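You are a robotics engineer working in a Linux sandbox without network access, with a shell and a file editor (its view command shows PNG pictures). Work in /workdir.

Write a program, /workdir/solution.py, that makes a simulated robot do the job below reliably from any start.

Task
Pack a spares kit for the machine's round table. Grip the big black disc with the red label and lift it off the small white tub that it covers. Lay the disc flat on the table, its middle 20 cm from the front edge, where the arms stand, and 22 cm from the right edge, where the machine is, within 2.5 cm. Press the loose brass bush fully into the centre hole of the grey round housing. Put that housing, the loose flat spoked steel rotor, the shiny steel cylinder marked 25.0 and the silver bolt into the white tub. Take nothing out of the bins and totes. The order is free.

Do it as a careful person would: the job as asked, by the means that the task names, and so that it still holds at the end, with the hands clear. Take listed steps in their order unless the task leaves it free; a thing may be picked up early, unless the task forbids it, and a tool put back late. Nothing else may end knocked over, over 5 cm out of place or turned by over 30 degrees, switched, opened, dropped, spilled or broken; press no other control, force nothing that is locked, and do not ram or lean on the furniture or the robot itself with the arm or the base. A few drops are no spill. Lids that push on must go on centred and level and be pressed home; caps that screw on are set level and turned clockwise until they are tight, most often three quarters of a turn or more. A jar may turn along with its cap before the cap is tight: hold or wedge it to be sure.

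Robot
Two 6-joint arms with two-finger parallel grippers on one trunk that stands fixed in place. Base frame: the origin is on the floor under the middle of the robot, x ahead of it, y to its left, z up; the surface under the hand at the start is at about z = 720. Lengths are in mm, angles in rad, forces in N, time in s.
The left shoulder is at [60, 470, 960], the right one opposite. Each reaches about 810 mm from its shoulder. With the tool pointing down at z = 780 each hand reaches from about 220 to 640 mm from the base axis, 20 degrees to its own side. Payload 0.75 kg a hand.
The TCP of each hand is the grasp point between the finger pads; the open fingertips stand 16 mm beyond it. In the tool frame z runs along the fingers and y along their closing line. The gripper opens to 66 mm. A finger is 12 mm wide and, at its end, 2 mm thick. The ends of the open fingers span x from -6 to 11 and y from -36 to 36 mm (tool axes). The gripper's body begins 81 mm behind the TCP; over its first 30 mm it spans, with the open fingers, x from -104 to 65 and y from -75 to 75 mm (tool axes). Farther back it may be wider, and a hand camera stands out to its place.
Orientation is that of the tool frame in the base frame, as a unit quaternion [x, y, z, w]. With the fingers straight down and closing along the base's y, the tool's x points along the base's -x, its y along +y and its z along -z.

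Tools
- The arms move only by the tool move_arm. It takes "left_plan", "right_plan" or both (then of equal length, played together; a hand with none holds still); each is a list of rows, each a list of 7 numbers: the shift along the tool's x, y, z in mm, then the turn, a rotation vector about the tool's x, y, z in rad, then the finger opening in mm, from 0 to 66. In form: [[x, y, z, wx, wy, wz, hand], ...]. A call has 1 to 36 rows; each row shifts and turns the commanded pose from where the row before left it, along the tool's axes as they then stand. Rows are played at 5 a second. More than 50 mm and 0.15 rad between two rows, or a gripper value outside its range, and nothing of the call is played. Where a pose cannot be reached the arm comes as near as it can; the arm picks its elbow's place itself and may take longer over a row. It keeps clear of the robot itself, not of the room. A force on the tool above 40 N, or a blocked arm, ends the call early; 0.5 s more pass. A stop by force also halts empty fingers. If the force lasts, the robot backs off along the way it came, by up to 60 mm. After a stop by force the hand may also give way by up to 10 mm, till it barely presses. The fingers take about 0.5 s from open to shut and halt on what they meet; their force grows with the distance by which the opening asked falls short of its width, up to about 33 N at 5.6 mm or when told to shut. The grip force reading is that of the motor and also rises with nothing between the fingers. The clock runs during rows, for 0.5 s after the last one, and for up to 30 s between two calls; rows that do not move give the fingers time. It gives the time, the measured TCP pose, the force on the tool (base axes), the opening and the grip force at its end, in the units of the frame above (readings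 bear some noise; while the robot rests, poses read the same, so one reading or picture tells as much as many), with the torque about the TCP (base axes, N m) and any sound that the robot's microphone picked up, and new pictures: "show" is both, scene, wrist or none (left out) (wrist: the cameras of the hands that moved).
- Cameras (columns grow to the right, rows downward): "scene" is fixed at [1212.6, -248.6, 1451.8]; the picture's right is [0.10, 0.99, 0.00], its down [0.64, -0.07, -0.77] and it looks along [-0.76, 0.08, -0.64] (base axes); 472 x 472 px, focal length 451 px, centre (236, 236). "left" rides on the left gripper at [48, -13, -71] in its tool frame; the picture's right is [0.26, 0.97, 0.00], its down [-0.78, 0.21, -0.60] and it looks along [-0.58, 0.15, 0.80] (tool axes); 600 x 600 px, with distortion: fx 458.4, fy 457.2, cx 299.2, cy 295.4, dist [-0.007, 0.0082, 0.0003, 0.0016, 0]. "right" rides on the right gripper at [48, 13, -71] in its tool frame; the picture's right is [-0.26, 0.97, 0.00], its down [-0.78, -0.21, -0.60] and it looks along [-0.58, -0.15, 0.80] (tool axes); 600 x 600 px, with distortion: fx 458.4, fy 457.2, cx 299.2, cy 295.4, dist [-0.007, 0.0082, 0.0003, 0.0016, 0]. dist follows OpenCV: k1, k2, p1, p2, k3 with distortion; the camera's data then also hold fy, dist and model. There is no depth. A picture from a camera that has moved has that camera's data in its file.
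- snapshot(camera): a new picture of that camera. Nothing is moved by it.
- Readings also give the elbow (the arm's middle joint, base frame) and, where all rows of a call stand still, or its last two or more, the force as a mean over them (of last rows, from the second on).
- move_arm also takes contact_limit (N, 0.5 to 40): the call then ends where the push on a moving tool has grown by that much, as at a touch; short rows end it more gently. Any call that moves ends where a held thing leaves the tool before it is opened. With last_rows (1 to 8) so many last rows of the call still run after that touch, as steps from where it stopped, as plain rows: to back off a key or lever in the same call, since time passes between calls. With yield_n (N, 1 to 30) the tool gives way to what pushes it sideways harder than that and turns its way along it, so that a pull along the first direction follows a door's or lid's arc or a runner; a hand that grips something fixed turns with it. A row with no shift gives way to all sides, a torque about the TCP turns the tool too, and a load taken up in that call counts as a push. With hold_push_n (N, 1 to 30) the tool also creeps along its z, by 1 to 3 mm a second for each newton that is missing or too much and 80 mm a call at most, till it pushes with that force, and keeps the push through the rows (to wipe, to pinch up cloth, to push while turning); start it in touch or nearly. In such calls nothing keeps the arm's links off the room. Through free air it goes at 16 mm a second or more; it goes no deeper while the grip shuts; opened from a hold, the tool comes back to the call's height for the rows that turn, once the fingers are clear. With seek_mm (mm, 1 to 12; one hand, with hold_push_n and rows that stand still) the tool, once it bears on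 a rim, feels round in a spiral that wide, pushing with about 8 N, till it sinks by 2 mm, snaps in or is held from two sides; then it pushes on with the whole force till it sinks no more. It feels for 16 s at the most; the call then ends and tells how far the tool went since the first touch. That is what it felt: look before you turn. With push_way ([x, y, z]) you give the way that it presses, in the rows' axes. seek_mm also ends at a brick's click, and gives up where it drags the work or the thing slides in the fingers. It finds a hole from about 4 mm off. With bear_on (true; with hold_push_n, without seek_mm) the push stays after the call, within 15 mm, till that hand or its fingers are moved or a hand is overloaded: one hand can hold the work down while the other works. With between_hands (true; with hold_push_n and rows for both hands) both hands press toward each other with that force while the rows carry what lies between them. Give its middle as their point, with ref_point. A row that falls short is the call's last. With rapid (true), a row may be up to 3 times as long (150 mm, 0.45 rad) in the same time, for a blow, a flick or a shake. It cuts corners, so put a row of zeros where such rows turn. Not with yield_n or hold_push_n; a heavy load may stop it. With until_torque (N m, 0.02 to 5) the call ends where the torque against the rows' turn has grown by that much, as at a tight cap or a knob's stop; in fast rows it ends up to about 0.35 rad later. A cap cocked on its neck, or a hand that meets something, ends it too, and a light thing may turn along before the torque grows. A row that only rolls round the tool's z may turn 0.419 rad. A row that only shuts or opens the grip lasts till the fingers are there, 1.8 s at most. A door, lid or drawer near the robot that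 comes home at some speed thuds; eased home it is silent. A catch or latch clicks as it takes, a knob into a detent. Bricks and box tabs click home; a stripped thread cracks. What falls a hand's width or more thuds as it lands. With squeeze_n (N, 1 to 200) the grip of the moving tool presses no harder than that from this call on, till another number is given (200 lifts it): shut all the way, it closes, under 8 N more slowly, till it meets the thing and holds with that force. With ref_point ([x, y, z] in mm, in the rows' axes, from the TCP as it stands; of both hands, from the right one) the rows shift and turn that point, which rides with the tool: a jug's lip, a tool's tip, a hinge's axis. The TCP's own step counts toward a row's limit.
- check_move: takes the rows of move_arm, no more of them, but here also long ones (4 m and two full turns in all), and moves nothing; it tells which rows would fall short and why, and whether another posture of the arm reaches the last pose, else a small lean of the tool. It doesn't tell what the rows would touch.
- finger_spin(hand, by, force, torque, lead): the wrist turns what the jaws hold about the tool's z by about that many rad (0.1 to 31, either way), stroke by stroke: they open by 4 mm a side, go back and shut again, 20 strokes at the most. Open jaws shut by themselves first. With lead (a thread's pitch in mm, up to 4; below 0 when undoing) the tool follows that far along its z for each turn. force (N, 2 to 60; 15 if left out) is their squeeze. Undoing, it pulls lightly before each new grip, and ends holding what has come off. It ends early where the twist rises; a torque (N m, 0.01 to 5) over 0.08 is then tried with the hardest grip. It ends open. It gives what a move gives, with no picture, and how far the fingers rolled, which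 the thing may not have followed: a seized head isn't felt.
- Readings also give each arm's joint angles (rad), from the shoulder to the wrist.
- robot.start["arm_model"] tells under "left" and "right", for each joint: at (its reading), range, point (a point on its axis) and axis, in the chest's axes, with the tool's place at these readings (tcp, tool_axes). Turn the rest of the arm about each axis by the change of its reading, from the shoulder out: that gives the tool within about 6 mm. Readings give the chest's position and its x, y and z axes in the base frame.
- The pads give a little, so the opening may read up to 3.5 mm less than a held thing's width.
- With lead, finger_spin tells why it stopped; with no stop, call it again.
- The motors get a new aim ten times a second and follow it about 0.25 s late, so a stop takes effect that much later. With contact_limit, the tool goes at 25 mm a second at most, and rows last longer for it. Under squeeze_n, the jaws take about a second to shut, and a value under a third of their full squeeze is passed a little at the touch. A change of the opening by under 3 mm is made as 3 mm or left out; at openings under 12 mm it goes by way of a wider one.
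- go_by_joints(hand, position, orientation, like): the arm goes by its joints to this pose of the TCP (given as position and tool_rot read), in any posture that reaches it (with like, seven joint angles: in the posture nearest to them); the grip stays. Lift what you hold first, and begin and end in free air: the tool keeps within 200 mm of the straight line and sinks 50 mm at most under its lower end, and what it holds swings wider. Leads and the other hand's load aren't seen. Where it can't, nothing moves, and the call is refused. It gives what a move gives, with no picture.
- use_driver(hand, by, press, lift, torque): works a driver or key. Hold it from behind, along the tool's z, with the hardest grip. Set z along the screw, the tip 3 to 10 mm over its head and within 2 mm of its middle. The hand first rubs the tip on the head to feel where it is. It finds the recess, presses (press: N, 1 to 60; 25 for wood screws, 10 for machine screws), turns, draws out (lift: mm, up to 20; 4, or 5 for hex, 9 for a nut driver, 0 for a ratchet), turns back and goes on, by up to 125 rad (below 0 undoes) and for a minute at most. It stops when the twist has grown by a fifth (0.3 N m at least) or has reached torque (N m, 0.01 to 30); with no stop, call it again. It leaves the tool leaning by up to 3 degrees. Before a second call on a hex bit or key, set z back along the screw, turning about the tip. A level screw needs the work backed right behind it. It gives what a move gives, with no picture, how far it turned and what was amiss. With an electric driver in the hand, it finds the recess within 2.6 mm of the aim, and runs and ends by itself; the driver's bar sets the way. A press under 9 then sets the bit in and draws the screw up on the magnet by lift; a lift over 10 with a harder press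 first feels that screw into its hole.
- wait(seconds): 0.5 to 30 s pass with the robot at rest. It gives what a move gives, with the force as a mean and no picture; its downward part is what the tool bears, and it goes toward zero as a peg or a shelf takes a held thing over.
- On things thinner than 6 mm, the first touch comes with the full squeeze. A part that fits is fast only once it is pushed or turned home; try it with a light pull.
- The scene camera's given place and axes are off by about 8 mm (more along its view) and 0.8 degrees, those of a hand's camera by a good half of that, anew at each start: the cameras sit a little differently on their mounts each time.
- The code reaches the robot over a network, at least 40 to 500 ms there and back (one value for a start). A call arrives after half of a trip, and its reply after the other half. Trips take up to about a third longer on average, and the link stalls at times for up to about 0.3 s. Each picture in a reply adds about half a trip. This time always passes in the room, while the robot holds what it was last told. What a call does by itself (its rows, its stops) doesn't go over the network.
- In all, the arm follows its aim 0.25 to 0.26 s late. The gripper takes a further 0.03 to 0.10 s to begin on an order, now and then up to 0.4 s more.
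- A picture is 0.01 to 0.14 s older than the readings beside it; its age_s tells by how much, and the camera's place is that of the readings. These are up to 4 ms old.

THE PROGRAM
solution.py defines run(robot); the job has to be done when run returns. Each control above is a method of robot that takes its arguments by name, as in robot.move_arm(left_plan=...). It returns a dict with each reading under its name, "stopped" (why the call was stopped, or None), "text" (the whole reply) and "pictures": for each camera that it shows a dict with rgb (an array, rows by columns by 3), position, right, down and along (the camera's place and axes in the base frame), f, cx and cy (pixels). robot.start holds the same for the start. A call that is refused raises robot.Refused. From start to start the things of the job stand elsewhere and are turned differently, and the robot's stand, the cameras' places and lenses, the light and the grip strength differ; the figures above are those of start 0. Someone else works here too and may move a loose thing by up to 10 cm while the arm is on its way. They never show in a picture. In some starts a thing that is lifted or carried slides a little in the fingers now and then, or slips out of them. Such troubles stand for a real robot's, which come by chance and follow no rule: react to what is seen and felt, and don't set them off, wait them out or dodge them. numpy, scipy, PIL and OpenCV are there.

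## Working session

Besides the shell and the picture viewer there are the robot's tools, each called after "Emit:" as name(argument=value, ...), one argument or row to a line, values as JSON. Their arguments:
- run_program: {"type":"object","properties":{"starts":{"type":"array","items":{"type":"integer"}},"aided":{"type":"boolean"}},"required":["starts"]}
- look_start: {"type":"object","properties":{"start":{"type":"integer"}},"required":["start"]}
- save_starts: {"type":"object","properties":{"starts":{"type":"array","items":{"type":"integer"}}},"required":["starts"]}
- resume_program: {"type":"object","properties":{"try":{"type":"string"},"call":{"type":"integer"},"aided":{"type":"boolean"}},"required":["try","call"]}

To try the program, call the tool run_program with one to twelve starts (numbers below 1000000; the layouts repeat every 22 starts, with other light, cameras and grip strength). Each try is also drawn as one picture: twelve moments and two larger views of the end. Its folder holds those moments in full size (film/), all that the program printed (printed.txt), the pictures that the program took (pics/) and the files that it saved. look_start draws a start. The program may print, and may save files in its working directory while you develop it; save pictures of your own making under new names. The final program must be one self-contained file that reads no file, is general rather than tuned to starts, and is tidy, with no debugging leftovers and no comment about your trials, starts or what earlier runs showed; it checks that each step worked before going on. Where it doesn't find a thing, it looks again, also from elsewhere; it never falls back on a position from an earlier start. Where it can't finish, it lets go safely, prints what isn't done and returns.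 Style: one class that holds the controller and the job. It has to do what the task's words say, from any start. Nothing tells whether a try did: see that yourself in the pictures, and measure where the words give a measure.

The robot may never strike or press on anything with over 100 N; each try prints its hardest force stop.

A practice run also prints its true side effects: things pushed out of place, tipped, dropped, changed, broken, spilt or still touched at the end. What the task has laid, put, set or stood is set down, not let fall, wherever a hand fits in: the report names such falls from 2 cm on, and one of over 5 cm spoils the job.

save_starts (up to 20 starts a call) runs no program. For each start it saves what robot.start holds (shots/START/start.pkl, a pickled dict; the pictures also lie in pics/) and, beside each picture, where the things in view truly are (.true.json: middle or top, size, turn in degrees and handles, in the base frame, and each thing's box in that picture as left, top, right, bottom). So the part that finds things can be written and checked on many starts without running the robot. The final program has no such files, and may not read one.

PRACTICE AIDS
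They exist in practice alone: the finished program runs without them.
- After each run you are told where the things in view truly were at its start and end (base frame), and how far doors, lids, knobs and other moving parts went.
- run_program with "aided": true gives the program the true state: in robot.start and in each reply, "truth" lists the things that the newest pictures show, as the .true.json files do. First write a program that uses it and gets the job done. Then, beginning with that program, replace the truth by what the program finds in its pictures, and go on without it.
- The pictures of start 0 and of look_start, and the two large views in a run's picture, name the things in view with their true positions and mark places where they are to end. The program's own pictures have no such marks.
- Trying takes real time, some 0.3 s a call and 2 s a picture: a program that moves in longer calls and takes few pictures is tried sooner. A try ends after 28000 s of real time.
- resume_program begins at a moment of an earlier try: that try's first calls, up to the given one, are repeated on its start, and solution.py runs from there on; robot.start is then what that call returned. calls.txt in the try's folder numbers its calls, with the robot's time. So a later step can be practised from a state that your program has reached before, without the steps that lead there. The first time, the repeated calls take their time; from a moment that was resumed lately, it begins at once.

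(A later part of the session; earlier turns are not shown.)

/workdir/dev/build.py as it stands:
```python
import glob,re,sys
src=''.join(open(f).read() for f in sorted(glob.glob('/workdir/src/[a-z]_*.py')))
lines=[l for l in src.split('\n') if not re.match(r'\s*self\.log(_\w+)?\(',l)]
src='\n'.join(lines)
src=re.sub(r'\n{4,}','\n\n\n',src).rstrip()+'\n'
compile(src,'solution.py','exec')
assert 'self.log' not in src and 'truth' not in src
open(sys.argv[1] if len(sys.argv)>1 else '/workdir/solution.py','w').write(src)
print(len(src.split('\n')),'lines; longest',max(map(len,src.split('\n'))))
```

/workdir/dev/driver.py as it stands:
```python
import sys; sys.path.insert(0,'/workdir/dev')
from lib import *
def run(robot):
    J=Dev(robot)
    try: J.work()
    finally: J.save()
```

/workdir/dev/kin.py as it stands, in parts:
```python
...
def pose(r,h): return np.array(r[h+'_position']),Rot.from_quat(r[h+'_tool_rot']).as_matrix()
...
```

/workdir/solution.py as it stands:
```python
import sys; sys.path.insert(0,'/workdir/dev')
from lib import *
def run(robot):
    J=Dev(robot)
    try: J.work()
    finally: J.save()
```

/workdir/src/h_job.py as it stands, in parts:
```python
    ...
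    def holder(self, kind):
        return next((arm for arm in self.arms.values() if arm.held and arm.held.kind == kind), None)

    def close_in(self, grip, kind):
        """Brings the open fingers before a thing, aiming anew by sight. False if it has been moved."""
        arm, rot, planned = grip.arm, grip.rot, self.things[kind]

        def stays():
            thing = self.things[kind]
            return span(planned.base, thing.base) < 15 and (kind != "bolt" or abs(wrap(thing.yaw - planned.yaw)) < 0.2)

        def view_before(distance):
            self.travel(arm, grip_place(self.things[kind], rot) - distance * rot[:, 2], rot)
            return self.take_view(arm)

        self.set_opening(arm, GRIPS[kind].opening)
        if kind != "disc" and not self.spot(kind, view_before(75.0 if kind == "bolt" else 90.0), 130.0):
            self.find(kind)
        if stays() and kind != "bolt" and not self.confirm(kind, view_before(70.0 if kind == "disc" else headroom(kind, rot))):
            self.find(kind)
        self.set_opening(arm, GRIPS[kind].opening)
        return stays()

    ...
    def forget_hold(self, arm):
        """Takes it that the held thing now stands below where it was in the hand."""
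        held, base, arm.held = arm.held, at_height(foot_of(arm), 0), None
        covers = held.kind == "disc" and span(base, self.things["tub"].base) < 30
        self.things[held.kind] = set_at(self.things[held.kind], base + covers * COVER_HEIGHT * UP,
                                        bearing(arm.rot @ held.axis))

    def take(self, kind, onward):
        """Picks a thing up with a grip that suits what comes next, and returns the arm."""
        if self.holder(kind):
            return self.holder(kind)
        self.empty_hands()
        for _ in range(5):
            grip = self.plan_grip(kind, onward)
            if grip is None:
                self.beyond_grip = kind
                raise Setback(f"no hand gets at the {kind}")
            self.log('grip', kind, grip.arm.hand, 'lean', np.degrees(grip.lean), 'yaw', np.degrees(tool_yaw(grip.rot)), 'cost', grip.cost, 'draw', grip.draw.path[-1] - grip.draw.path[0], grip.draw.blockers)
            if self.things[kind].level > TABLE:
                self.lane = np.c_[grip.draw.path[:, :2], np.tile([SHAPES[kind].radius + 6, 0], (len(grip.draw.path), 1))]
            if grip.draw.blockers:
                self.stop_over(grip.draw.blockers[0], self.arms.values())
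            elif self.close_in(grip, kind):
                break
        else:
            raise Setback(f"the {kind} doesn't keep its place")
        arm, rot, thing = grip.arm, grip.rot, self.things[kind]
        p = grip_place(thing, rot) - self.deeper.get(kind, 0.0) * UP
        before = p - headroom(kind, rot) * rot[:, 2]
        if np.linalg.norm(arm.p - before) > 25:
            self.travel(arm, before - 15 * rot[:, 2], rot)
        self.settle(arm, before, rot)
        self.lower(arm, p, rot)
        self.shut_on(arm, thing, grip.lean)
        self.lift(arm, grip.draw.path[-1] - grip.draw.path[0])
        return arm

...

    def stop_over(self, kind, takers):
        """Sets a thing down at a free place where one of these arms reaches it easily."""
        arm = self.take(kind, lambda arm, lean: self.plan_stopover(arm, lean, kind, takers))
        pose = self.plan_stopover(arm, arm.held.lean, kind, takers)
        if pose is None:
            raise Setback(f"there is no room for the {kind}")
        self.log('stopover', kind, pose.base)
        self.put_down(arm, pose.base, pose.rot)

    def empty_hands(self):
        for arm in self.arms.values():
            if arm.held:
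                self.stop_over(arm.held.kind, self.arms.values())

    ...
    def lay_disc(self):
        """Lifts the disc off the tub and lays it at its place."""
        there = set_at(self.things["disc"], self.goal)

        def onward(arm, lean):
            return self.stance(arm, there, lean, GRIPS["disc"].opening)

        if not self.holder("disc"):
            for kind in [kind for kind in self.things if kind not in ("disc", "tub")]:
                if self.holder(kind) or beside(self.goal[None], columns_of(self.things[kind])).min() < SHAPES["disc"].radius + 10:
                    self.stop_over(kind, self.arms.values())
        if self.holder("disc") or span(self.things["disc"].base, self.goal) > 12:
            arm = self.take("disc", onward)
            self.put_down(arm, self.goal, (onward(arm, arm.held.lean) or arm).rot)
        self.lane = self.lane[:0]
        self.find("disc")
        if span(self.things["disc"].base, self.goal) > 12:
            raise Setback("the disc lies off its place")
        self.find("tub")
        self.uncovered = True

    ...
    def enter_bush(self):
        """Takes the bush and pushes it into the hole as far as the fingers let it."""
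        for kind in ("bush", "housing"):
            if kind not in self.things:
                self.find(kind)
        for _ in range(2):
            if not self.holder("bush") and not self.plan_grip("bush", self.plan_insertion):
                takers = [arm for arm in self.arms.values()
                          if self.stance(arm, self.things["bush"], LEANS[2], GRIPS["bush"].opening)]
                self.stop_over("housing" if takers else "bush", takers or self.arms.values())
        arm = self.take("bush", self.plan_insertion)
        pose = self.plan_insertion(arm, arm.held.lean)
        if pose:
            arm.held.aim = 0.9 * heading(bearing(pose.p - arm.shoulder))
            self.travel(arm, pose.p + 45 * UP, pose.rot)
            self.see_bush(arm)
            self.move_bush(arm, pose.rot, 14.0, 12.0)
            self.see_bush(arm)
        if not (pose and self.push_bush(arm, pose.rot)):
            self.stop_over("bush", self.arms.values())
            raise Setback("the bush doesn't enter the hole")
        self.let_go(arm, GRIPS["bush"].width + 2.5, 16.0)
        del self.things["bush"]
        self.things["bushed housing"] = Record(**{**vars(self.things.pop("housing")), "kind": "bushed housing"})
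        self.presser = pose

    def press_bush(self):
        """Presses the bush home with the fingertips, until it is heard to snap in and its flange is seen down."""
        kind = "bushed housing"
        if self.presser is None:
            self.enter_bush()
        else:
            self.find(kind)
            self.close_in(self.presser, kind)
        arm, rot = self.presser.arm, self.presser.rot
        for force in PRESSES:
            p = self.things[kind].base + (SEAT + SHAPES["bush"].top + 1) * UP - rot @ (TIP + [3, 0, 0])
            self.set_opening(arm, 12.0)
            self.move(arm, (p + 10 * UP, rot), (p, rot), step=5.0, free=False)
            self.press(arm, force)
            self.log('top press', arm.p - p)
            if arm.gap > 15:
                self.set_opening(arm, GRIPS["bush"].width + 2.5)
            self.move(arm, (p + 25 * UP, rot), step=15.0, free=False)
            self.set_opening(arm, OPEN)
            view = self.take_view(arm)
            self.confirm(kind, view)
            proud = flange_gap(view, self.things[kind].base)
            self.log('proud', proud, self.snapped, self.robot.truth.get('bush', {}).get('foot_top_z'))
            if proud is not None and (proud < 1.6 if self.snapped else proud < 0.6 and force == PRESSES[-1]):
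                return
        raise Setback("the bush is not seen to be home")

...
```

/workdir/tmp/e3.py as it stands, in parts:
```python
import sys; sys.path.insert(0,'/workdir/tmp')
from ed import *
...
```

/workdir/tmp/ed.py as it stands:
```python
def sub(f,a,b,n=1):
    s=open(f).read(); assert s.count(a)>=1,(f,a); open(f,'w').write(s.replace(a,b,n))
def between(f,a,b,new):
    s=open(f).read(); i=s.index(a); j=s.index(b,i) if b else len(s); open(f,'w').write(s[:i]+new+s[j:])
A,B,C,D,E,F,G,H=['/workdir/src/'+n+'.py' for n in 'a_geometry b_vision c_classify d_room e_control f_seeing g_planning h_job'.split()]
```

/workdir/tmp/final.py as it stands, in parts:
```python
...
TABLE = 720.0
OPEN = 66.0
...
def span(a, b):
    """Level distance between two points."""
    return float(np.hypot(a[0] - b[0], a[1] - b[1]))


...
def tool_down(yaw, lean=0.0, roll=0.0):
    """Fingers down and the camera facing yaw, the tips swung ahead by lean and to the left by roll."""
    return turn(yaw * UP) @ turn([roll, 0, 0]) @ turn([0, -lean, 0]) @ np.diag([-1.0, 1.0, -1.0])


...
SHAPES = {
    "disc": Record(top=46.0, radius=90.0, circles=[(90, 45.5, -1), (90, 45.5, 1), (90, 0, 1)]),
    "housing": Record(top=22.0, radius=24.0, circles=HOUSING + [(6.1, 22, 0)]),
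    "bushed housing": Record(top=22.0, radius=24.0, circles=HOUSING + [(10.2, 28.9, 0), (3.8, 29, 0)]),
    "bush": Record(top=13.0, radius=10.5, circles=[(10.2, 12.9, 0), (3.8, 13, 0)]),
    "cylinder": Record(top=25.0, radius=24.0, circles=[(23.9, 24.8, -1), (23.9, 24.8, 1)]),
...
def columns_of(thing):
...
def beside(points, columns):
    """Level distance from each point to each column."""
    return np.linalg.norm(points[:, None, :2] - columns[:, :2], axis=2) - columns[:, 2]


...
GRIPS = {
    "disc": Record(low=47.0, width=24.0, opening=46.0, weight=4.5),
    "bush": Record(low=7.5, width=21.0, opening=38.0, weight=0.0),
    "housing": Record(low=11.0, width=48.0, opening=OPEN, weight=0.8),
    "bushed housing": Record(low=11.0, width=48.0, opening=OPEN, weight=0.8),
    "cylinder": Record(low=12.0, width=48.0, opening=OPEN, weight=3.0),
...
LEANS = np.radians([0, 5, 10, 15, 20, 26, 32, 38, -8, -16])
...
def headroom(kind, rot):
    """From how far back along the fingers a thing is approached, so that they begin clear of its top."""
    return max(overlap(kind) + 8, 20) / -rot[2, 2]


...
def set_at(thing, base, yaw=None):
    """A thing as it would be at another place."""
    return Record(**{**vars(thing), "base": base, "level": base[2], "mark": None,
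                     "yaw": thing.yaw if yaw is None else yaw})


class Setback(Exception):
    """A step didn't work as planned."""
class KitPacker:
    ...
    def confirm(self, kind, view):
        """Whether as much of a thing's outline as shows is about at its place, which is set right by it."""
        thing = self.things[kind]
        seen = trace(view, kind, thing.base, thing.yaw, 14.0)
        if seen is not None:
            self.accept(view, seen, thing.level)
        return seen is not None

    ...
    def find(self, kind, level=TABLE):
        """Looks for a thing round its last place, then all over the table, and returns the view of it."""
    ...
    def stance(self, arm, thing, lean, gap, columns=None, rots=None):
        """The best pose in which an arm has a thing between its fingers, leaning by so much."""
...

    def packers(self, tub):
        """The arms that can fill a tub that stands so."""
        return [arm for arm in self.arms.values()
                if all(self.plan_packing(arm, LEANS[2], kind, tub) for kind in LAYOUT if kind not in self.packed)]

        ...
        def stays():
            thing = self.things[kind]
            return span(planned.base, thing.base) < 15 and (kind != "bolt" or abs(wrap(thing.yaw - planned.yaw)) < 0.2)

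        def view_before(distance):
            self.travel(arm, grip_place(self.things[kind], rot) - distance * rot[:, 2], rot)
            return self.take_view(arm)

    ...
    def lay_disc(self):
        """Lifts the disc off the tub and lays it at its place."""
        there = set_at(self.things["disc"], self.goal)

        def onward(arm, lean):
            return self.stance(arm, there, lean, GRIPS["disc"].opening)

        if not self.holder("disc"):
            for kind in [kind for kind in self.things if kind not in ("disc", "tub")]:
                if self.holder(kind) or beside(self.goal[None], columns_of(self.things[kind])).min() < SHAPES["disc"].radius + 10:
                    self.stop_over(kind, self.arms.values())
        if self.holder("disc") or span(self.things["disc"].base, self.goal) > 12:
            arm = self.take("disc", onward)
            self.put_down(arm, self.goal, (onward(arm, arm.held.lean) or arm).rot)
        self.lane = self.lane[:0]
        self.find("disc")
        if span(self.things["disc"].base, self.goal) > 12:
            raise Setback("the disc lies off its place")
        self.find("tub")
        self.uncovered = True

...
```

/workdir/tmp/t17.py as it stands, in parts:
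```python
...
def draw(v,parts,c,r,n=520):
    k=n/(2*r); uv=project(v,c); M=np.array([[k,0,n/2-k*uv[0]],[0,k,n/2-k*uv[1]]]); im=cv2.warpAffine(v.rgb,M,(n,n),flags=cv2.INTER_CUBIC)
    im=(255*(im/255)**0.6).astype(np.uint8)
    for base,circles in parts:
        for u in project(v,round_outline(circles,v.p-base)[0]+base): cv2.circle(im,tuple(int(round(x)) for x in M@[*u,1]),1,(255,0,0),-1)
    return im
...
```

```bash
cd /workdir; sed -n 22,159p src/a_geometry.py; sed -n '/^def image_normals/,/^def plan_view/p;/^def candidates/,$p' src/b_vision.py
```

```text
# A finger in the tool frame: the middle of its end, half its width and its thickness there,
# and by how much its near, far, inner and outer sides flare per mm behind the end.
TIP = np.array([3.3, 0.0, 17.0])
TIP_HALF, TIP_THICK = 5.0, 1.55
FLARE_NEAR, FLARE_FAR, FLARE_IN, FLARE_OUT = 0.206, 0.349, 0.093, 0.424


# ---------------------------------------------------------------- geometry

def turn(vector):
    return cv2.Rodrigues(np.asarray(vector, float))[0]


def turn_vector(matrix):
    return Rotation.from_matrix(matrix).as_rotvec()


def nearest_rotation(axes):
    return Rotation.from_matrix(np.array(axes).T).as_matrix()


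def skew(v):
    return np.array([[0, -v[2], v[1]], [v[2], 0, -v[0]], [-v[1], v[0], 0]])


def heading(angle):
    """Level unit vector(s) at this angle from the x axis."""
    return np.stack([np.cos(angle), np.sin(angle), np.zeros_like(angle)], -1)


def bearing(vector):
    return float(np.arctan2(vector[1], vector[0]))


def wrap(angle, period=2 * np.pi):
    return (angle + period / 2) % period - period / 2


def span(a, b):
    """Level distance between two points."""
    return float(np.hypot(a[0] - b[0], a[1] - b[1]))


def at_height(point, height):
    return np.array([point[0], point[1], TABLE + height])


def tool_down(yaw, lean=0.0, roll=0.0):
    """Fingers down and the camera facing yaw, the tips swung ahead by lean and to the left by roll."""
    return turn(yaw * UP) @ turn([roll, 0, 0]) @ turn([0, -lean, 0]) @ np.diag([-1.0, 1.0, -1.0])


def tool_yaw(rot):
    return bearing(np.cross(rot[:, 1], UP))


def forward(arm, q):
    """Position and axes of the tool at these joint angles, and the Jacobian."""
    rot, shift, axes, points = np.eye(3), np.zeros(3), [], []
    for axis, point, angle in zip(arm.axes, arm.points, q - arm.q_model):
        axes.append(rot @ axis)
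        points.append(rot @ point + shift)
        step = turn(axis * angle)
        shift, rot = shift + rot @ (point - step @ point), rot @ step
    p = rot @ arm.p_model + shift
    axes = np.array(axes)
    return p, rot @ arm.rot_model, np.vstack([np.cross(axes, p - np.array(points)).T, axes.T])


def inverse(arm, p, rot, q):
    """Joint angles near q that give this tool pose, or None."""
    weight = np.array([1, 1, 1, 200, 200, 200.0])
    for _ in range(40):
        p_now, rot_now, jac = forward(arm, q)
        error = np.r_[p - p_now, turn_vector(rot @ rot_now.T)] * weight
        if np.abs(error).max() < 0.01:
            return q
        jac = jac * weight[:, None]
        step = jac.T @ np.linalg.solve(jac @ jac.T + 4 * np.eye(6), error)
        q = q + step * min(1.0, 0.3 / np.abs(step).max())
    return None


def true_pose(arm, q):
    """Where the tool truly is when the joints read q, and the Jacobian."""
    p, rot, jac = forward(arm, q + arm.errors[:6])
    return p + arm.errors[6:9], rot, jac


def true_joints(arm, p, rot, q):
    """The joint readings near q at which the tool truly has this pose, or None."""
    q = inverse(arm, p - arm.errors[6:9], rot, q + arm.errors[:6])
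    if q is not None:
        q = q - arm.errors[:6]
        if np.all((q > arm.limits[0] + 0.05) & (q < arm.limits[1] - 0.05)) and q[2] > 0.55:
            return q
    return None


def camera_pose(arm, q):
    """A hand camera's true place and axes. Its tilt is about the fingertips, which fix its place."""
    p, rot, _ = true_pose(arm, q)
    tilt = turn(arm.errors[9:])
    return p + rot @ (TIP + tilt @ (arm.camera_p - TIP)), rot @ tilt @ arm.camera_rot


def sight_of(arm, q, point):
    """A point in a camera's frame, and how that changes with the arm's errors and the point's x and y."""
    p, rot, jac = true_pose(arm, q)
    eye, eye_rot = camera_pose(arm, q)
    motion = np.c_[jac[:3] - skew(point - p) @ jac[3:], np.eye(3), -skew(point - p - rot @ TIP) @ rot]
    return (point - eye) @ eye_rot, -eye_rot.T @ motion, eye_rot[:2].T


def read_pose(reply, hand):
    return np.array(reply[hand + "_position"]), Rotation.from_quat(reply[hand + "_tool_rot"]).as_matrix()


def project(view, points):
    c = (points - view.p) @ view.rot
    depth = np.maximum(c[..., 2], 1.0)
    x, y = c[..., 0] / depth, c[..., 1] / depth
    k1, k2, p1, p2 = view.dist[:4]
    r2 = np.minimum(x * x + y * y, 2.0)
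    k = 1 + k1 * r2 + k2 * r2 * r2
    return np.stack([x * k + 2 * p1 * x * y + p2 * (r2 + 2 * x * x),
                     y * k + p1 * (r2 + 2 * y * y) + 2 * p2 * x * y], -1) * view.f + view.centre


def sample(image, uv):
    """Bilinear values of an image at points, zero outside it."""
    flat = uv.reshape(-1, 2).astype(np.float32)
    grid = np.resize(flat, (len(flat) // 512 + 1, 512, 2))
    values = cv2.remap(image, grid[..., 0], grid[..., 1], cv2.INTER_LINEAR)
    return values.reshape(-1, *image.shape[2:])[:len(flat)].reshape(uv.shape[:-1] + image.shape[2:])


def image_normals(view, points, tangents):
    uv = project(view, points)
    along = project(view, points + 0.05 * tangents) - uv
    along /= np.linalg.norm(along, axis=1, keepdims=True) + 1e-9
    return uv, np.c_[along[:, 1], -along[:, 0]]


def find_edges(view, uv, normals, reach):
    """How far along each normal the nearest strong edge lies, and whether there is one."""
    steps = np.arange(-np.ceil(reach) - 3, np.ceil(reach) + 3.1, 0.5)
    profile = sample(view.smooth, uv[:, None] + steps[None, :, None] * normals[:, None])
    slope = np.linalg.norm(profile[:, 2:] - profile[:, :-2], axis=2)
    steps = steps[1:-1]
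    peak = (slope[:, 1:-1] >= slope[:, :-2]) & (slope[:, 1:-1] >= slope[:, 2:])
    off = steps[1:-1] / reach
    merit = np.sqrt(slope[:, 1:-1]) * peak * np.exp(-0.5 * off ** 2) * (np.abs(off) < 1.3)
    row, best = np.arange(len(uv)), merit.argmax(1) + 1
    a, b, c = slope[row, best - 1], slope[row, best], slope[row, best + 1]
    offset = steps[best] + 0.25 * np.clip((a - c) / np.minimum(a - 2 * b + c, -1e-9), -2, 2)
    edge, tangents = uv + offset[:, None] * normals, normals[:, ::-1] * [-1, 1]
    aslant = np.linalg.norm(sample(view.smooth, edge + tangents) - sample(view.smooth, edge - tangents), axis=1) / 2
    beside = np.minimum(slope[row, np.maximum(best - 5, 0)], slope[row, np.minimum(best + 5, len(steps) - 1)])
    return offset, (merit.max(1) > 0) & (b - beside > 1.2 * view.grain) & (aslant < 0.7 * b)


def fit_edges(view, model, x, steps, prior, reaches, usable):
    """Moves the parameters x until the model's outline lies on the picture's edges.

    model(x) gives points and tangents, and prior is the weight that holds x where it began.
    Returns x, its covariance, and the shares of the outline that are in view and that fit.
    """
    start = x
    for reach in reaches:
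        points, tangents = model(x, None)
        uv, normals = image_normals(view, points, tangents)
        offset, found = find_edges(view, uv, normals, reach)
        in_view = usable(uv, normals)
        jac = np.stack([((project(view, model(x + d, x)[0]) - uv) * normals).sum(1) / d.sum()
                        for d in np.diag(steps)], 1)
        change = np.zeros(len(x))
        for scale in (reach, reach / 2, reach / 4, reach / 4):
            miss = offset - jac @ change
            weight = (found & in_view) / (1 + (miss / max(scale, 0.6)) ** 2) ** 2
            normal = jac.T @ (jac * weight[:, None]) + prior
            change = np.linalg.solve(normal, jac.T @ (weight * offset) + prior @ (start - x))
        x = x + change
    fits = found & in_view & (np.abs(offset - jac @ change) < max(1.2, reaches[-1] / 2))
    return x, np.linalg.inv(normal), in_view.mean(), fits.sum() / max(in_view.sum(), 1)


def fit_mount(view, gap):
    """Where a camera sits in the tool frame, by the fingers' outline: a shift, or None.

    The view is given in the tool frame, at the camera's nominal place.
    """
    points, tangents = finger_outline(gap)
    normals = image_normals(view, points, tangents)[1]
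    grid = np.mgrid[-14:14.1:0.8, -14:14.1:0.8, -14:14.1:2].reshape(3, -1).T @ view.rot.T
    uv = project(view, points[::2] - grid[:, None])
    outside, inside = (sample(view.grey, uv + s * normals[::2]) for s in (4, -4))
    shift = grid[np.clip(np.log((outside + 0.05) / (inside + 0.05)), -0.7, 0.7).mean(1).argmax()]
    shift, _, in_view, fit = fit_edges(
        view, lambda x, _: (points - x, tangents), shift, [0.1] * 3, np.eye(3) / 100, (6, 3, 2),
        lambda uv, n: (sample(view.grey, uv + 5 * n) > 0.45) & (sample(view.grey, uv - 5 * n) < 0.45))
    return Record(shift=shift, merit=in_view * fit)


def refine(view, kind, base, yaw, slack, height_slack):
    """Fits a thing's outline to the picture from a guess that may be off by slack."""
    def model(x, seen_as):
        eye = view.p if seen_as is None else x[:3] + turn((x[3] - seen_as[3]) * UP) @ (view.p - seen_as[:3])
        return outline(kind, x[:3], x[3], eye)

    top = base + SHAPES[kind].top * UP
    scale = view.f[0] / max((top - view.p) @ view.rot[:, 2], 40.0)
    last = max(1.5, 0.6 * scale)
    reaches = np.geomspace(max(slack * scale, last), last, 4)
    prior = np.diag([1e-4, 1e-4, 4 / height_slack ** 2, 1.0 if SHAPES[kind].circles is None else 1e6])
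    x, cov, in_view, fit = fit_edges(view, model, np.r_[base, yaw], [0.1, 0.1, 0.1, 0.002], prior,
                                     reaches, lambda uv, n: sample(view.free, uv) > 0.9)
    return Record(kind=kind, base=x[:3], yaw=x[3], cov=cov[:3, :3], in_view=in_view, fit=fit, scale=scale,
                  doubt=0.008)


# ---------------------------------------------------------------- finding things

def make_view(picture):
    """A picture prepared for matching, its colours scaled so that the table is about 1."""
    rgb = picture["rgb"].astype(np.float32)
    few = rgb[::4, ::4].reshape(-1, 3)
    bright = few[few.sum(1) >= np.percentile(few.sum(1), 70)]
    colour = rgb / np.maximum(np.median(bright, axis=0), 30)
    smooth = cv2.GaussianBlur(np.sqrt(colour + 0.05), (0, 0), 0.9)
    grey = cv2.GaussianBlur(colour.mean(2), (0, 0), 0.9)
    slope = np.linalg.norm(smooth[::4, 1::4] - smooth[::4, :-1:4], axis=2)
    return Record(colour=colour, smooth=smooth, grey=grey,
                  grain=max(float(np.median(slope[grey[::4, :-1:4] > 0.6])), 0.002) + 0.001,
                  f=np.array([picture["f"], picture.get("fy", picture["f"])]),
                  centre=np.array([picture["cx"], picture["cy"]]), dist=picture.get("dist", np.zeros(5)))


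def unhidden(view, bodies):
    """1 where none of these convex bodies, each given by its corners, hides the picture."""
    free = np.ones(view.grey.shape, np.uint8)
    for corners in bodies:
        cv2.fillConvexPoly(free, cv2.convexHull(project(view, corners).round().astype(np.int32)), 0)
    return cv2.erode(free, np.ones((9, 9), np.uint8), borderValue=0).astype(np.float32)


def plan_view(view, middle, reach, height, step):
def candidates(view, kind, middle, reach, sizes):
    """The places within reach of middle where the edges look most like this thing from above."""
    shape = SHAPES[kind]
    step = 3.0 if kind == "disc" else 1.5 if kind == "tub" or reach > 200 and kind != "bush" else 1.0
    plan = plan_view(view, middle, reach + shape.radius, shape.top, step)
    fields = edge_field(plan, view.grain)
    if shape.circles:
        rings = {(r, shape.top, 0) for r, height, _ in shape.circles if abs(height - shape.top) < 3}
        tries = [(s, 0.0, round_outline([(r * s, h, 0) for r, h, _ in rings], 1e4 * UP)) for s in sizes]
    else:
        tries = [(1.0, yaw, outline(kind, np.zeros(3), yaw, 1e4 * UP))
                 for yaw in np.arange(0, np.pi / 2, np.pi / 36)]
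    responses = np.array([outline_response(fields, *lines, step) for _, _, lines in tries])
    best = responses.max(0) * (np.linalg.norm(plan.points[..., :2] - middle[:2], axis=2) <= reach)
    found = []
    for _ in range(5):
        row, col = np.unravel_index(best.argmax(), best.shape)
        if best[row, col] < 0.15:
            break
        yaw = tries[responses[:, row, col].argmax()][1]
        found += [(view.p + (plan.points[row, col] - view.p) / size - shape.top * UP, yaw) for size in sizes]
        cv2.circle(best, (int(col), int(row)), int(0.6 * shape.radius / step), 0, -1)
    return found


def ring_colours(view, base, height, radii):
    """Colours on level rings round a point, where they are in view."""
    points = base + height * UP + np.array(radii)[:, None, None] * heading(np.linspace(0, 2 * np.pi, 36))
    uv = project(view, points.reshape(-1, 3))
    colours = sample(view.colour, uv)[sample(view.free, uv) > 0.9]
    return colours if len(colours) else np.full((1, 3), np.nan)


def yellowness(colours):
    return (np.minimum(colours[..., 0], colours[..., 1]) - colours[..., 2]) / (colours.sum(-1) + 0.1)


def blueness(colours):
    return (colours[..., 2] - colours[..., 1]) / (colours.sum(-1) + 0.1)


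def redness(colours):
    return (colours[..., 0] - colours[..., 1:].max(-1)) / (colours.sum(-1) + 0.1)
```

```bash
cd /workdir; cat > tmp/e4.py <<'EOF'
import sys; sys.path.insert(0,'/workdir/tmp')
from ed import *
sub(B,'by the fingers\' outline: a shift, or None.','by the fingers\' outline: a shift and its merit.')
sub(H,'''        covers = held.kind == "disc" and span(base, self.things["tub"].base) < 30
''','''        covers = held.kind == "disc" and ("tub" not in self.things or span(base, self.things["tub"].base) < 30)
''')
sub(H,'''    def stop_over(self, kind, takers):
        """Sets a thing down at a free place where one of these arms reaches it easily."""
''','''    def stop_over(self, kind, takers=()):
        """Sets a thing down at a free place where one of these arms, or else either, reaches it easily."""
        takers = takers or self.arms.values()
''')
s=open(H).read()
s=s.replace(', takers or self.arms.values())',', takers)').replace(' or self.arms.values())\n        if not self.holder',')\n        if not self.holder')
import re
s=re.sub(r'(self\.stop_over\([^\n]*), self\.arms\.values\(\)\)',r'\1)',s)
open(H,'w').write(s)
sub(H,'''        if self.holder("disc") or span(self.things["disc"].base, self.goal) > 12:
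''','''        if self.holder("disc") or not laid():
''')
sub(H,'''        if span(self.things["disc"].base, self.goal) > 12:
            raise''','''        if not laid():
            raise''')
sub(H,'''            return self.stance(arm, there, lean, GRIPS["disc"].opening)

''','''            return self.stance(arm, there, lean, GRIPS["disc"].opening)

        def laid():
            return self.things["disc"].level == TABLE and span(self.things["disc"].base, self.goal) < 12

''')
sub(H,'''        there = set_at(self.things["disc"], self.goal)

''','''        there = set_at(self.things["disc"], self.goal)

''')
sub(H,'''        else:
            self.find(kind)
            self.close_in(self.presser, kind)
''','''        else:
            self.empty_hands()
            self.find(kind)
            if not self.plan_pressing():
                self.stop_over(kind)
            self.presser = self.plan_pressing() or self.presser
            if not self.close_in(self.presser, kind):
                raise Setback("the housing has been moved")
''')
sub(H,'''            self.confirm(kind, view)
            proud =''','''            if not self.confirm(kind, view):
                raise Setback("the housing has been moved")
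            proud =''')
sub(G,'''    def packers(self, tub):''','''    def plan_pressing(self):
        """The best pose from which the fingertips bear on the bush in the housing."""
        poses = [self.stance(arm, self.things["bushed housing"], lean, OPEN)
                 for arm, lean in product(self.arms.values(), LEANS[:3])]
        return min(filter(None, poses), key=lambda pose: pose.cost + (pose.lean / 0.26) ** 2, default=None)

    def packers(self, tub):''')
EOF
python3 tmp/e4.py; grep -n "stop_over" src/h_job.py; grep -c "see bushed housing NONE" runs/03*/out.txt | grep -v ":0"; python3 dev/build.py tmp/final.py && python3 -m pyflakes tmp/final.py; awk 'length>120' tmp/final.py
```

```text
70:                self.stop_over(grip.draw.blockers[0])
134:    def stop_over(self, kind, takers=()):
147:                self.stop_over(arm.held.kind)
201:                self.stop_over(nearest)
219:                    self.stop_over(kind)
308:                self.stop_over("housing" if takers else "bush", takers)
318:            self.stop_over("bush")
334:                self.stop_over(kind)
374:            self.stop_over(kind, self.packers(self.things["tub"]))
382:                    self.stop_over(kind, self.packers(self.things["tub"]))
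1825 lines; longest 130
            rots = [tool_down(thing.yaw + flip, lean, roll) for flip in (0, np.pi) for roll in (0, -0.12, 0.12, -0.24, 0.24)]
                                 GRIPS["tub"].opening, columns, [tool_down(t.yaw + quarter, lean)]) for t in (tub, there)]
        if stays() and kind != "bolt" and not self.confirm(kind, view_before(70.0 if kind == "disc" else headroom(kind, rot))):
                self.lane = np.c_[grip.draw.path[:, :2], np.tile([SHAPES[kind].radius + 6, 0], (len(grip.draw.path), 1))]
                if self.holder(kind) or beside(self.goal[None], columns_of(self.things[kind])).min() < SHAPES["disc"].radius + 10:
python3.13: No module named pyflakes
```

```bash
cd /workdir; cat > tmp/e5.py <<'EOF'
import sys; sys.path.insert(0,'/workdir/tmp')
from ed import *
sub(G,'''            rots = [tool_down(thing.yaw + flip, lean, roll) for flip in (0, np.pi) for roll in (0, -0.12, 0.12, -0.24, 0.24)]
''','''            rots = [tool_down(thing.yaw + flip, lean, roll)
                    for flip, roll in product((0, np.pi), (0, -0.12, 0.12, -0.24, 0.24))]
''')
sub(G,'''                                 GRIPS["tub"].opening, columns, [tool_down(t.yaw + quarter, lean)]) for t in (tub, there)]
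''','''                                 GRIPS["tub"].opening, columns, [tool_down(t.yaw + quarter, lean)])
                     for t in (tub, there)]
''')
sub(H,'''        if stays() and kind != "bolt" and not self.confirm(kind, view_before(70.0 if kind == "disc" else headroom(kind, rot))):
''','''        near = 70.0 if kind == "disc" else headroom(kind, rot)
        if stays() and kind != "bolt" and not self.confirm(kind, view_before(near)):
''')
sub(H,'''                self.lane = np.c_[grip.draw.path[:, :2], np.tile([SHAPES[kind].radius + 6, 0], (len(grip.draw.path), 1))]
''','''                self.lane = np.array([[x, y, SHAPES[kind].radius + 6, 0] for x, y, _ in grip.draw.path])
''')
sub(H,'''                if self.holder(kind) or beside(self.goal[None], columns_of(self.things[kind])).min() < SHAPES["disc"].radius + 10:
''','''                room = beside(self.goal[None], columns_of(self.things[kind])).min() - SHAPES["disc"].radius
                if self.holder(kind) or room < 10:
''')
EOF
python3 tmp/e5.py; python3 dev/build.py tmp/final.py; python3 - <<'EOF'
import ast,re,collections
s=open('/workdir/tmp/final.py').read(); t=ast.parse(s)
names=collections.Counter(re.findall(r'[A-Za-z_]\w*',s))
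for n in ast.walk(t):
    if isinstance(n,(ast.FunctionDef,ast.ClassDef)) and names[n.name]<2: print('unused def',n.name)
    if isinstance(n,ast.FunctionDef):
        st={x.id for x in ast.walk(n) if isinstance(x,ast.Name) and isinstance(x.ctx,ast.Store)}|{a.arg for a in n.args.args}
        ld={x.id for x in ast.walk(n) if isinstance(x,ast.Name) and isinstance(x.ctx,ast.Load)}
        if st-ld-{'_','self'}: print(n.name,st-ld-{'_','self'})
for n in t.body:
    if isinstance(n,ast.Assign):
        for x in ast.walk(n.targets[0]):
            if isinstance(x,ast.Name) and names[x.id]<2: print('unused const',x.id)
attrs=collections.Counter(x.attr for x in ast.walk(t) if isinstance(x,ast.Attribute) and isinstance(x.ctx,ast.Load))
for x in ast.walk(t):
    if isinstance(x,ast.Attribute) and isinstance(x.ctx,ast.Store) and not attrs[x.attr]: print('attr never read',x.attr)
    if isinstance(x,ast.Call) and getattr(x.func,'id','')=='Record':
        for k in x.keywords:
            if k.arg and not attrs[k.arg]: print('field never read',k.arg)
EOF
cp dev/driver.py solution.py
```

```text
1829 lines; longest 119
unused def __init__
field never read step
```

Emit:
run_program(
  starts=[242,243,244,245,246,247,248,249,250,251,252],
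  aided=true,
)

```text
start 242: the program ran to its end; ended at 475 s after 197 calls; force stops 0; side effects: none; picture: runs/038_start242/film.png
truly, at the start (base frame, mm): disc middle [540.0, -162.0, 773.0], turned -90.0 degrees; tall housing middle [369.0, -25.0, 735.0], turned -38.0 degrees; rotor middle [528.0, 176.0, 726.0], turned -58.0 degrees; weighing tub middle [540.0, -162.0, 750.0], turned -90.0 degrees; setting master middle [475.0, 62.0, 732.0], turned -155.0 degrees; bolt middle [365.0, -327.0, 729.0], turned 2.0 degrees; brass bush middle [430.0, -2.0, 726.0], turned -90.0 degrees; parts scale tare button middle [394.0, 263.0, 739.0], slid to -0.0 (shut 0.0, open 2.0); parts scale middle [480.0, 318.0, 729.0], turned -90.0 degrees
truly, at the end (base frame, mm): disc middle [523.0, -382.0, 748.0], turned -112.0 degrees; stores table top [520.0, -150.0, 720.0], turned -90.0 degrees; tall housing middle [544.0, -174.0, 742.0], turned -98.0 degrees; rotor middle [502.0, -170.0, 755.0], turned -123.0 degrees; weighing tub middle [520.0, -171.0, 750.0], turned -90.0 degrees; setting master middle [496.0, -168.0, 736.0], turned 124.0 degrees; bolt middle [534.0, -136.0, 733.0], turned -1.0 degrees; parts scale tare button middle [394.0, 263.0, 739.0], slid to -0.0 (shut 0.0, open 2.0); parts scale middle [480.0, 318.0, 729.0], turned -90.0 degrees; brass bush middle [544.0, -175.0, 750.0], turned -139.0 degrees
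truly, parts that move: parts scale tare button slides from 0 (shut) to 2 (open) mm: -0 at the start, -0 to -0 on the way, -0 at the end
The kit is packed.

start 243: the program ran to its end; ended at 555 s after 217 calls; force stops 0; side effects: none; picture: runs/038_start243/film.png
truly, at the start (base frame, mm): disc middle [592.0, -100.0, 773.0], turned -90.0 degrees; stores table top [520.0, -150.0, 720.0], turned -90.0 degrees; tall housing middle [377.0, -123.0, 735.0], turned -162.0 degrees; rotor middle [657.0, 174.0, 726.0], turned -120.0 degrees; setting master middle [536.0, 125.0, 732.0], turned 164.0 degrees; bolt middle [451.0, -191.0, 729.0], turned 65.0 degrees; brass bush middle [482.0, 60.0, 726.0], turned -90.0 degrees; parts scale tare button middle [446.0, 325.0, 739.0], slid to -0.0 (shut 0.0, open 2.0)
truly, at the end (base frame, mm): disc middle [517.0, -377.0, 748.0], turned -159.0 degrees; stores table top [520.0, -150.0, 720.0], turned -90.0 degrees; tall housing middle [618.0, -104.0, 739.0], turned 150.0 degrees; rotor middle [578.0, -100.0, 758.0], turned 170.0 degrees; weighing tub middle [594.0, -101.0, 750.0], turned -93.0 degrees; setting master middle [571.0, -96.0, 736.0], turned 86.0 degrees; parts scale tare button middle [446.0, 325.0, 739.0], slid to -0.0 (shut 0.0, open 2.0); parts scale middle [532.0, 380.0, 729.0], turned -90.0 degrees
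truly, parts that move: parts scale tare button slides from 0 (shut) to 2 (open) mm: -0 at the start, -0 to -0 on the way, -0 at the end
The kit is packed.

start 244: the program ran to its end; ended at 534 s after 225 calls; force stops 0; side effects: none; picture: runs/038_start244/film.png
truly, at the start (base frame, mm): disc middle [522.0, 0.0, 773.0], turned -90.0 degrees; stores table top [320.0, -50.0, 720.0], turned -90.0 degrees; tall housing middle [324.0, 77.0, 735.0], turned -18.0 degrees; rotor middle [323.0, 299.0, 726.0], turned 15.0 degrees; weighing tub middle [522.0, 0.0, 750.0], turned -90.0 degrees; setting master middle [495.0, 266.0, 732.0], turned 134.0 degrees; bolt middle [402.0, 32.0, 729.0], turned -117.0 degrees; brass bush middle [412.0, 160.0, 726.0], turned -90.0 degrees; parts scale tare button middle [376.0, 425.0, 739.0], slid to -0.0 (shut 0.0, open 2.0)
truly, at the end (base frame, mm): disc middle [330.0, -273.0, 748.0], turned -145.0 degrees; stores table top [320.0, -50.0, 720.0], turned -90.0 degrees; tall housing middle [546.0, -9.0, 739.0], turned -85.0 degrees; rotor middle [506.0, -1.0, 755.0], turned -115.0 degrees; weighing tub middle [524.0, -4.0, 750.0], turned -93.0 degrees; setting master middle [500.0, -1.0, 736.0], turned 8.0 degrees; parts scale tare button middle [376.0, 425.0, 739.0], slid to -0.0 (shut 0.0, open 2.0); parts scale middle [462.0, 480.0, 729.0], turned -90.0 degrees
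truly, parts that move: parts scale tare button slides from 0 (shut) to 2 (open) mm: -0 at the start, -0 to -0 on the way, -0 at the end
The kit is packed.

start 245: the program ran to its end; ended at 518 s after 202 calls; force stops 0; side effects: none; picture: runs/038_start245/film.png
truly, at the start (base frame, mm): disc middle [490.0, -139.0, 773.0], turned -90.0 degrees; tall housing middle [308.0, -26.0, 735.0], turned 72.0 degrees; rotor middle [468.0, 184.0, 726.0], turned 73.0 degrees; weighing tub middle [490.0, -139.0, 750.0], turned -90.0 degrees; setting master middle [473.0, 81.0, 732.0], turned -142.0 degrees; bolt middle [339.0, -165.0, 729.0], turned 160.0 degrees; brass bush middle [380.0, 21.0, 726.0], turned -90.0 degrees; parts scale tare button middle [344.0, 286.0, 739.0], slid to -0.0 (shut 0.0, open 2.0); parts scale middle [430.0, 341.0, 729.0], turned -90.0 degrees
truly, at the end (base frame, mm): disc middle [472.0, -329.0, 748.0], turned -109.0 degrees; stores table top [470.0, -100.0, 720.0], turned -90.0 degrees; tall housing middle [502.0, -146.0, 739.0], turned 12.0 degrees; rotor middle [461.0, -139.0, 758.0], turned -14.0 degrees; weighing tub middle [478.0, -142.0, 750.0], turned -92.0 degrees; setting master middle [455.0, -138.0, 736.0], turned 137.0 degrees; bolt middle [490.0, -108.0, 733.0], turned 174.0 degrees; parts scale tare button middle [344.0, 286.0, 739.0], slid to -0.0 (shut 0.0, open 2.0); parts scale middle [430.0, 341.0, 729.0], turned -90.0 degrees; brass bush middle [502.0, -146.0, 747.0], turned -172.0 degrees
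truly, parts that move: parts scale tare button slides from 0 (shut) to 2 (open) mm: -0 at the start, -0 to -0 on the way, -0 at the end
The kit is packed.

start 246: the program ran to its end; ended at 505 s after 222 calls; force stops 0; side effects: none; picture: runs/038_start246/film.png
truly, at the start (base frame, mm): disc middle [521.0, -100.0, 773.0], turned -90.0 degrees; stores table top [420.0, -150.0, 720.0], turned -90.0 degrees; tall housing middle [331.0, -46.0, 735.0], turned 0.0 degrees; rotor middle [524.0, 228.0, 726.0], turned -132.0 degrees; weighing tub middle [521.0, -100.0, 750.0], turned -90.0 degrees; setting master middle [595.0, 80.0, 732.0], turned -111.0 degrees; bolt middle [290.0, -208.0, 729.0], turned 26.0 degrees; brass bush middle [411.0, 60.0, 726.0], turned -90.0 degrees; parts scale tare button middle [375.0, 325.0, 739.0], slid to -0.0 (shut 0.0, open 2.0); parts scale middle [461.0, 380.0, 729.0], turned -90.0 degrees
truly, at the end (base frame, mm): disc middle [424.0, -377.0, 748.0], turned -163.0 degrees; stores table top [420.0, -150.0, 720.0], turned -90.0 degrees; tall housing middle [544.0, -102.0, 739.0], turned -65.0 degrees; rotor middle [502.0, -97.0, 755.0], turned 144.0 degrees; weighing tub middle [520.0, -99.0, 750.0], turned -91.0 degrees; bolt middle [532.0, -64.0, 733.0], turned -3.0 degrees; parts scale tare button middle [375.0, 325.0, 739.0], slid to -0.0 (shut 0.0, open 2.0); parts scale middle [461.0, 380.0, 729.0], turned -90.0 degrees
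truly, parts that move: parts scale tare button slides from 0 (shut) to 2 (open) mm: -0 at the start, -0 to -0 on the way, -0 at the end
Setback: the right arm was stopped in row 22 (right hand): the held thing left the tool; the commanded pose is now the measured one
The kit is packed.

start 247: the program ran to its end; ended at 624 s after 271 calls; force stops 0; side effects: none; picture: runs/038_start247/film.png
truly, at the start (base frame, mm): disc middle [490.0, -10.0, 773.0], turned -90.0 degrees; stores table top [470.0, -100.0, 720.0], turned -90.0 degrees; tall housing middle [294.0, 121.0, 735.0], turned -173.0 degrees; rotor middle [541.0, 247.0, 726.0], turned 75.0 degrees; weighing tub middle [490.0, -10.0, 750.0], turned -90.0 degrees; setting master middle [631.0, 170.0, 732.0], turned -74.0 degrees; bolt middle [337.0, 51.0, 729.0], turned -125.0 degrees; brass bush middle [380.0, 150.0, 726.0], turned -90.0 degrees; parts scale tare button middle [344.0, 415.0, 739.0], slid to -0.0 (shut 0.0, open 2.0); parts scale middle [430.0, 470.0, 729.0], turned -90.0 degrees
truly, at the end (base frame, mm): disc middle [470.0, -328.0, 748.0], turned -162.0 degrees; stores table top [470.0, -100.0, 720.0], turned -90.0 degrees; tall housing middle [486.0, 12.0, 739.0], turned -134.0 degrees; rotor middle [491.0, -32.0, 755.0], turned 100.0 degrees; weighing tub middle [488.0, -11.0, 750.0], turned -90.0 degrees; parts scale tare button middle [344.0, 415.0, 739.0], slid to -0.0 (shut 0.0, open 2.0); parts scale middle [430.0, 470.0, 729.0], turned -90.0 degrees
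truly, parts that move: parts scale tare button slides from 0 (shut) to 2 (open) mm: -0 at the start, -0 to -0 on the way, -0 at the end
Setback: the bush doesn't enter the hole
The kit is packed.

start 248: the program ran to its end; ended at 571 s after 227 calls; force stops 0; side effects: none; picture: runs/038_start248/film.png
truly, at the start (base frame, mm): disc middle [559.0, -50.0, 773.0], turned -90.0 degrees; stores table top [470.0, -100.0, 720.0], turned -90.0 degrees; tall housing middle [368.0, 76.0, 735.0], turned 104.0 degrees; rotor middle [426.0, 279.0, 726.0], turned -141.0 degrees; weighing tub middle [559.0, -50.0, 750.0], turned -90.0 degrees; setting master middle [524.0, 113.0, 732.0], turned 61.0 degrees; bolt middle [436.0, -28.0, 729.0], turned -54.0 degrees; brass bush middle [449.0, 110.0, 726.0], turned -90.0 degrees; parts scale tare button middle [413.0, 375.0, 739.0], slid to -0.0 (shut 0.0, open 2.0); parts scale middle [499.0, 430.0, 729.0], turned -90.0 degrees
truly, at the end (base frame, mm): disc middle [468.0, -327.0, 748.0], turned -141.0 degrees; tall housing middle [583.0, -55.0, 739.0], turned 32.0 degrees; rotor middle [541.0, -50.0, 757.0], turned 126.0 degrees; weighing tub middle [559.0, -53.0, 750.0], turned -90.0 degrees; setting master middle [535.0, -50.0, 736.0], turned -11.0 degrees; parts scale tare button middle [413.0, 375.0, 739.0], slid to -0.0 (shut 0.0, open 2.0); parts scale middle [499.0, 430.0, 729.0], turned -90.0 degrees
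truly, parts that move: parts scale tare button slides from 0 (shut) to 2 (open) mm: -0 at the start, -0 to -0 on the way, -0 at the end
The kit is packed.

start 249: the program ran to its end; ended at 580 s after 245 calls; force stops 0; side effects: none; picture: runs/038_start249/film.png
truly, at the start (base frame, mm): disc middle [490.0, -44.0, 773.0], turned -90.0 degrees; tall housing middle [327.0, -25.0, 735.0], turned 12.0 degrees; rotor middle [355.0, 205.0, 726.0], turned -132.0 degrees; weighing tub middle [490.0, -44.0, 750.0], turned -90.0 degrees; setting master middle [507.0, 190.0, 732.0], turned 157.0 degrees; bolt middle [325.0, -86.0, 729.0], turned 169.0 degrees; brass bush middle [380.0, 116.0, 726.0], turned -90.0 degrees; parts scale tare button middle [344.0, 381.0, 739.0], slid to -0.0 (shut 0.0, open 2.0); parts scale middle [430.0, 436.0, 729.0], turned -90.0 degrees
truly, at the end (base frame, mm): disc middle [471.0, -276.0, 748.0], turned -95.0 degrees; stores table top [470.0, -50.0, 720.0], turned -90.0 degrees; tall housing middle [511.0, -51.0, 739.0], turned -62.0 degrees; rotor middle [465.0, -41.0, 755.0], turned 141.0 degrees; weighing tub middle [488.0, -45.0, 750.0], turned -95.0 degrees; setting master middle [465.0, -39.0, 736.0], turned 64.0 degrees; parts scale tare button middle [344.0, 381.0, 739.0], slid to -0.0 (shut 0.0, open 2.0); parts scale middle [430.0, 436.0, 729.0], turned -90.0 degrees
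truly, parts that move: parts scale tare button slides from 0 (shut) to 2 (open) mm: -0 at the start, -0 to -0 on the way, -0 at the end
Setback: the left arm was stopped in row 9 (left hand): the held thing left the tool; the commanded pose is now the measured one
Setback: the right arm was stopped in row 5 (right hand): the held thing left the tool; the commanded pose is now the measured one
The kit is packed.

start 250: the program ran to its end; ended at 449 s after 192 calls; force stops 0; side effects: none; picture: runs/038_start250/film.png
truly, at the start (base frame, mm): disc middle [440.0, -90.0, 773.0], turned -90.0 degrees; tall housing middle [289.0, -19.0, 735.0], turned 138.0 degrees; rotor middle [348.0, 164.0, 726.0], turned 98.0 degrees; weighing tub middle [440.0, -90.0, 750.0], turned -90.0 degrees; setting master middle [469.0, 108.0, 732.0], turned 115.0 degrees; bolt middle [244.0, -104.0, 729.0], turned 123.0 degrees; brass bush middle [330.0, 70.0, 726.0], turned -90.0 degrees; parts scale tare button middle [294.0, 335.0, 739.0], slid to -0.0 (shut 0.0, open 2.0); parts scale middle [380.0, 390.0, 729.0], turned -90.0 degrees
truly, at the end (base frame, mm): disc middle [424.0, -280.0, 748.0], turned -108.0 degrees; stores table top [420.0, -50.0, 720.0], turned -90.0 degrees; tall housing middle [450.0, -105.0, 739.0], turned 70.0 degrees; rotor middle [406.0, -99.0, 755.0], turned 13.0 degrees; weighing tub middle [425.0, -100.0, 750.0], turned -92.0 degrees; setting master middle [402.0, -97.0, 736.0], turned 132.0 degrees; parts scale tare button middle [294.0, 335.0, 739.0], slid to -0.0 (shut 0.0, open 2.0); parts scale middle [380.0, 390.0, 729.0], turned -90.0 degrees; brass bush middle [450.0, -105.0, 747.0], turned -167.0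 degrees
truly, parts that move: parts scale tare button slides from 0 (shut) to 2 (open) mm: -0 at the start, -0 to -0 on the way, -0 at the end
The kit is packed.

start 251: the program ran to its end; ended at 444 s after 193 calls; force stops 0; side effects: none; picture: runs/038_start251/film.png
truly, at the start (base frame, mm): disc middle [490.0, -209.0, 773.0], turned -90.0 degrees; stores table top [470.0, -150.0, 720.0], turned -90.0 degrees; tall housing middle [331.0, -49.0, 735.0], turned -86.0 degrees; rotor middle [441.0, 114.0, 726.0], turned 17.0 degrees; weighing tub middle [490.0, -209.0, 750.0], turned -90.0 degrees; setting master middle [560.0, 47.0, 732.0], turned -146.0 degrees; bolt middle [373.0, -202.0, 729.0], turned -17.0 degrees; brass bush middle [380.0, -49.0, 726.0], turned -90.0 degrees; parts scale tare button middle [344.0, 216.0, 739.0], slid to -0.0 (shut 0.0, open 2.0); parts scale middle [430.0, 271.0, 729.0], turned -90.0 degrees
truly, at the end (base frame, mm): disc middle [469.0, -381.0, 748.0], turned -109.0 degrees; stores table top [470.0, -150.0, 720.0], turned -90.0 degrees; tall housing middle [513.0, -211.0, 739.0], turned -148.0 degrees; rotor middle [472.0, -206.0, 757.0], turned -61.0 degrees; weighing tub middle [489.0, -208.0, 750.0], turned -90.0 degrees; setting master middle [466.0, -206.0, 736.0], turned 161.0 degrees; bolt middle [502.0, -173.0, 733.0], turned -1.0 degrees; parts scale middle [430.0, 271.0, 729.0], turned -90.0 degrees; parts scale tare button middle [344.0, 216.0, 739.0], slid to -0.0 (shut 0.0, open 2.0); brass bush middle [513.0, -211.0, 747.0], turned -103.0 degrees
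truly, parts that move: parts scale tare button slides from 0 (shut) to 2 (open) mm: -0 at the start, -0 to -0 on the way, -0 at the end
The kit is packed.

start 252: the program ran to its end; ended at 567 s after 220 calls; force stops 0; side effects: none; picture: runs/038_start252/film.png
truly, at the start (base frame, mm): disc middle [558.0, -50.0, 773.0], turned -90.0 degrees; stores table top [420.0, -100.0, 720.0], turned -90.0 degrees; tall housing middle [377.0, -24.0, 735.0], turned 167.0 degrees; rotor middle [477.0, 234.0, 726.0], turned 170.0 degrees; weighing tub middle [558.0, -50.0, 750.0], turned -90.0 degrees; setting master middle [512.0, 115.0, 732.0], turned -44.0 degrees; bolt middle [441.0, -112.0, 729.0], turned 85.0 degrees; brass bush middle [448.0, 110.0, 726.0], turned -90.0 degrees; parts scale tare button middle [412.0, 375.0, 739.0], slid to -0.0 (shut 0.0, open 2.0)
truly, at the end (base frame, mm): disc middle [421.0, -326.0, 748.0], turned -155.0 degrees; stores table top [420.0, -100.0, 720.0], turned -90.0 degrees; tall housing middle [584.0, -63.0, 739.0], turned 103.0 degrees; rotor middle [545.0, -50.0, 755.0], turned 69.0 degrees; weighing tub middle [561.0, -55.0, 750.0], turned -99.0 degrees; setting master middle [540.0, -48.0, 736.0], turned -139.0 degrees; parts scale tare button middle [412.0, 375.0, 739.0], slid to -0.0 (shut 0.0, open 2.0); parts scale middle [498.0, 430.0, 729.0], turned -90.0 degrees
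truly, parts that move: parts scale tare button slides from 0 (shut) to 2 (open) mm: -0 at the start, -0 to -0 on the way, -0 at the end
The kit is packed.
```

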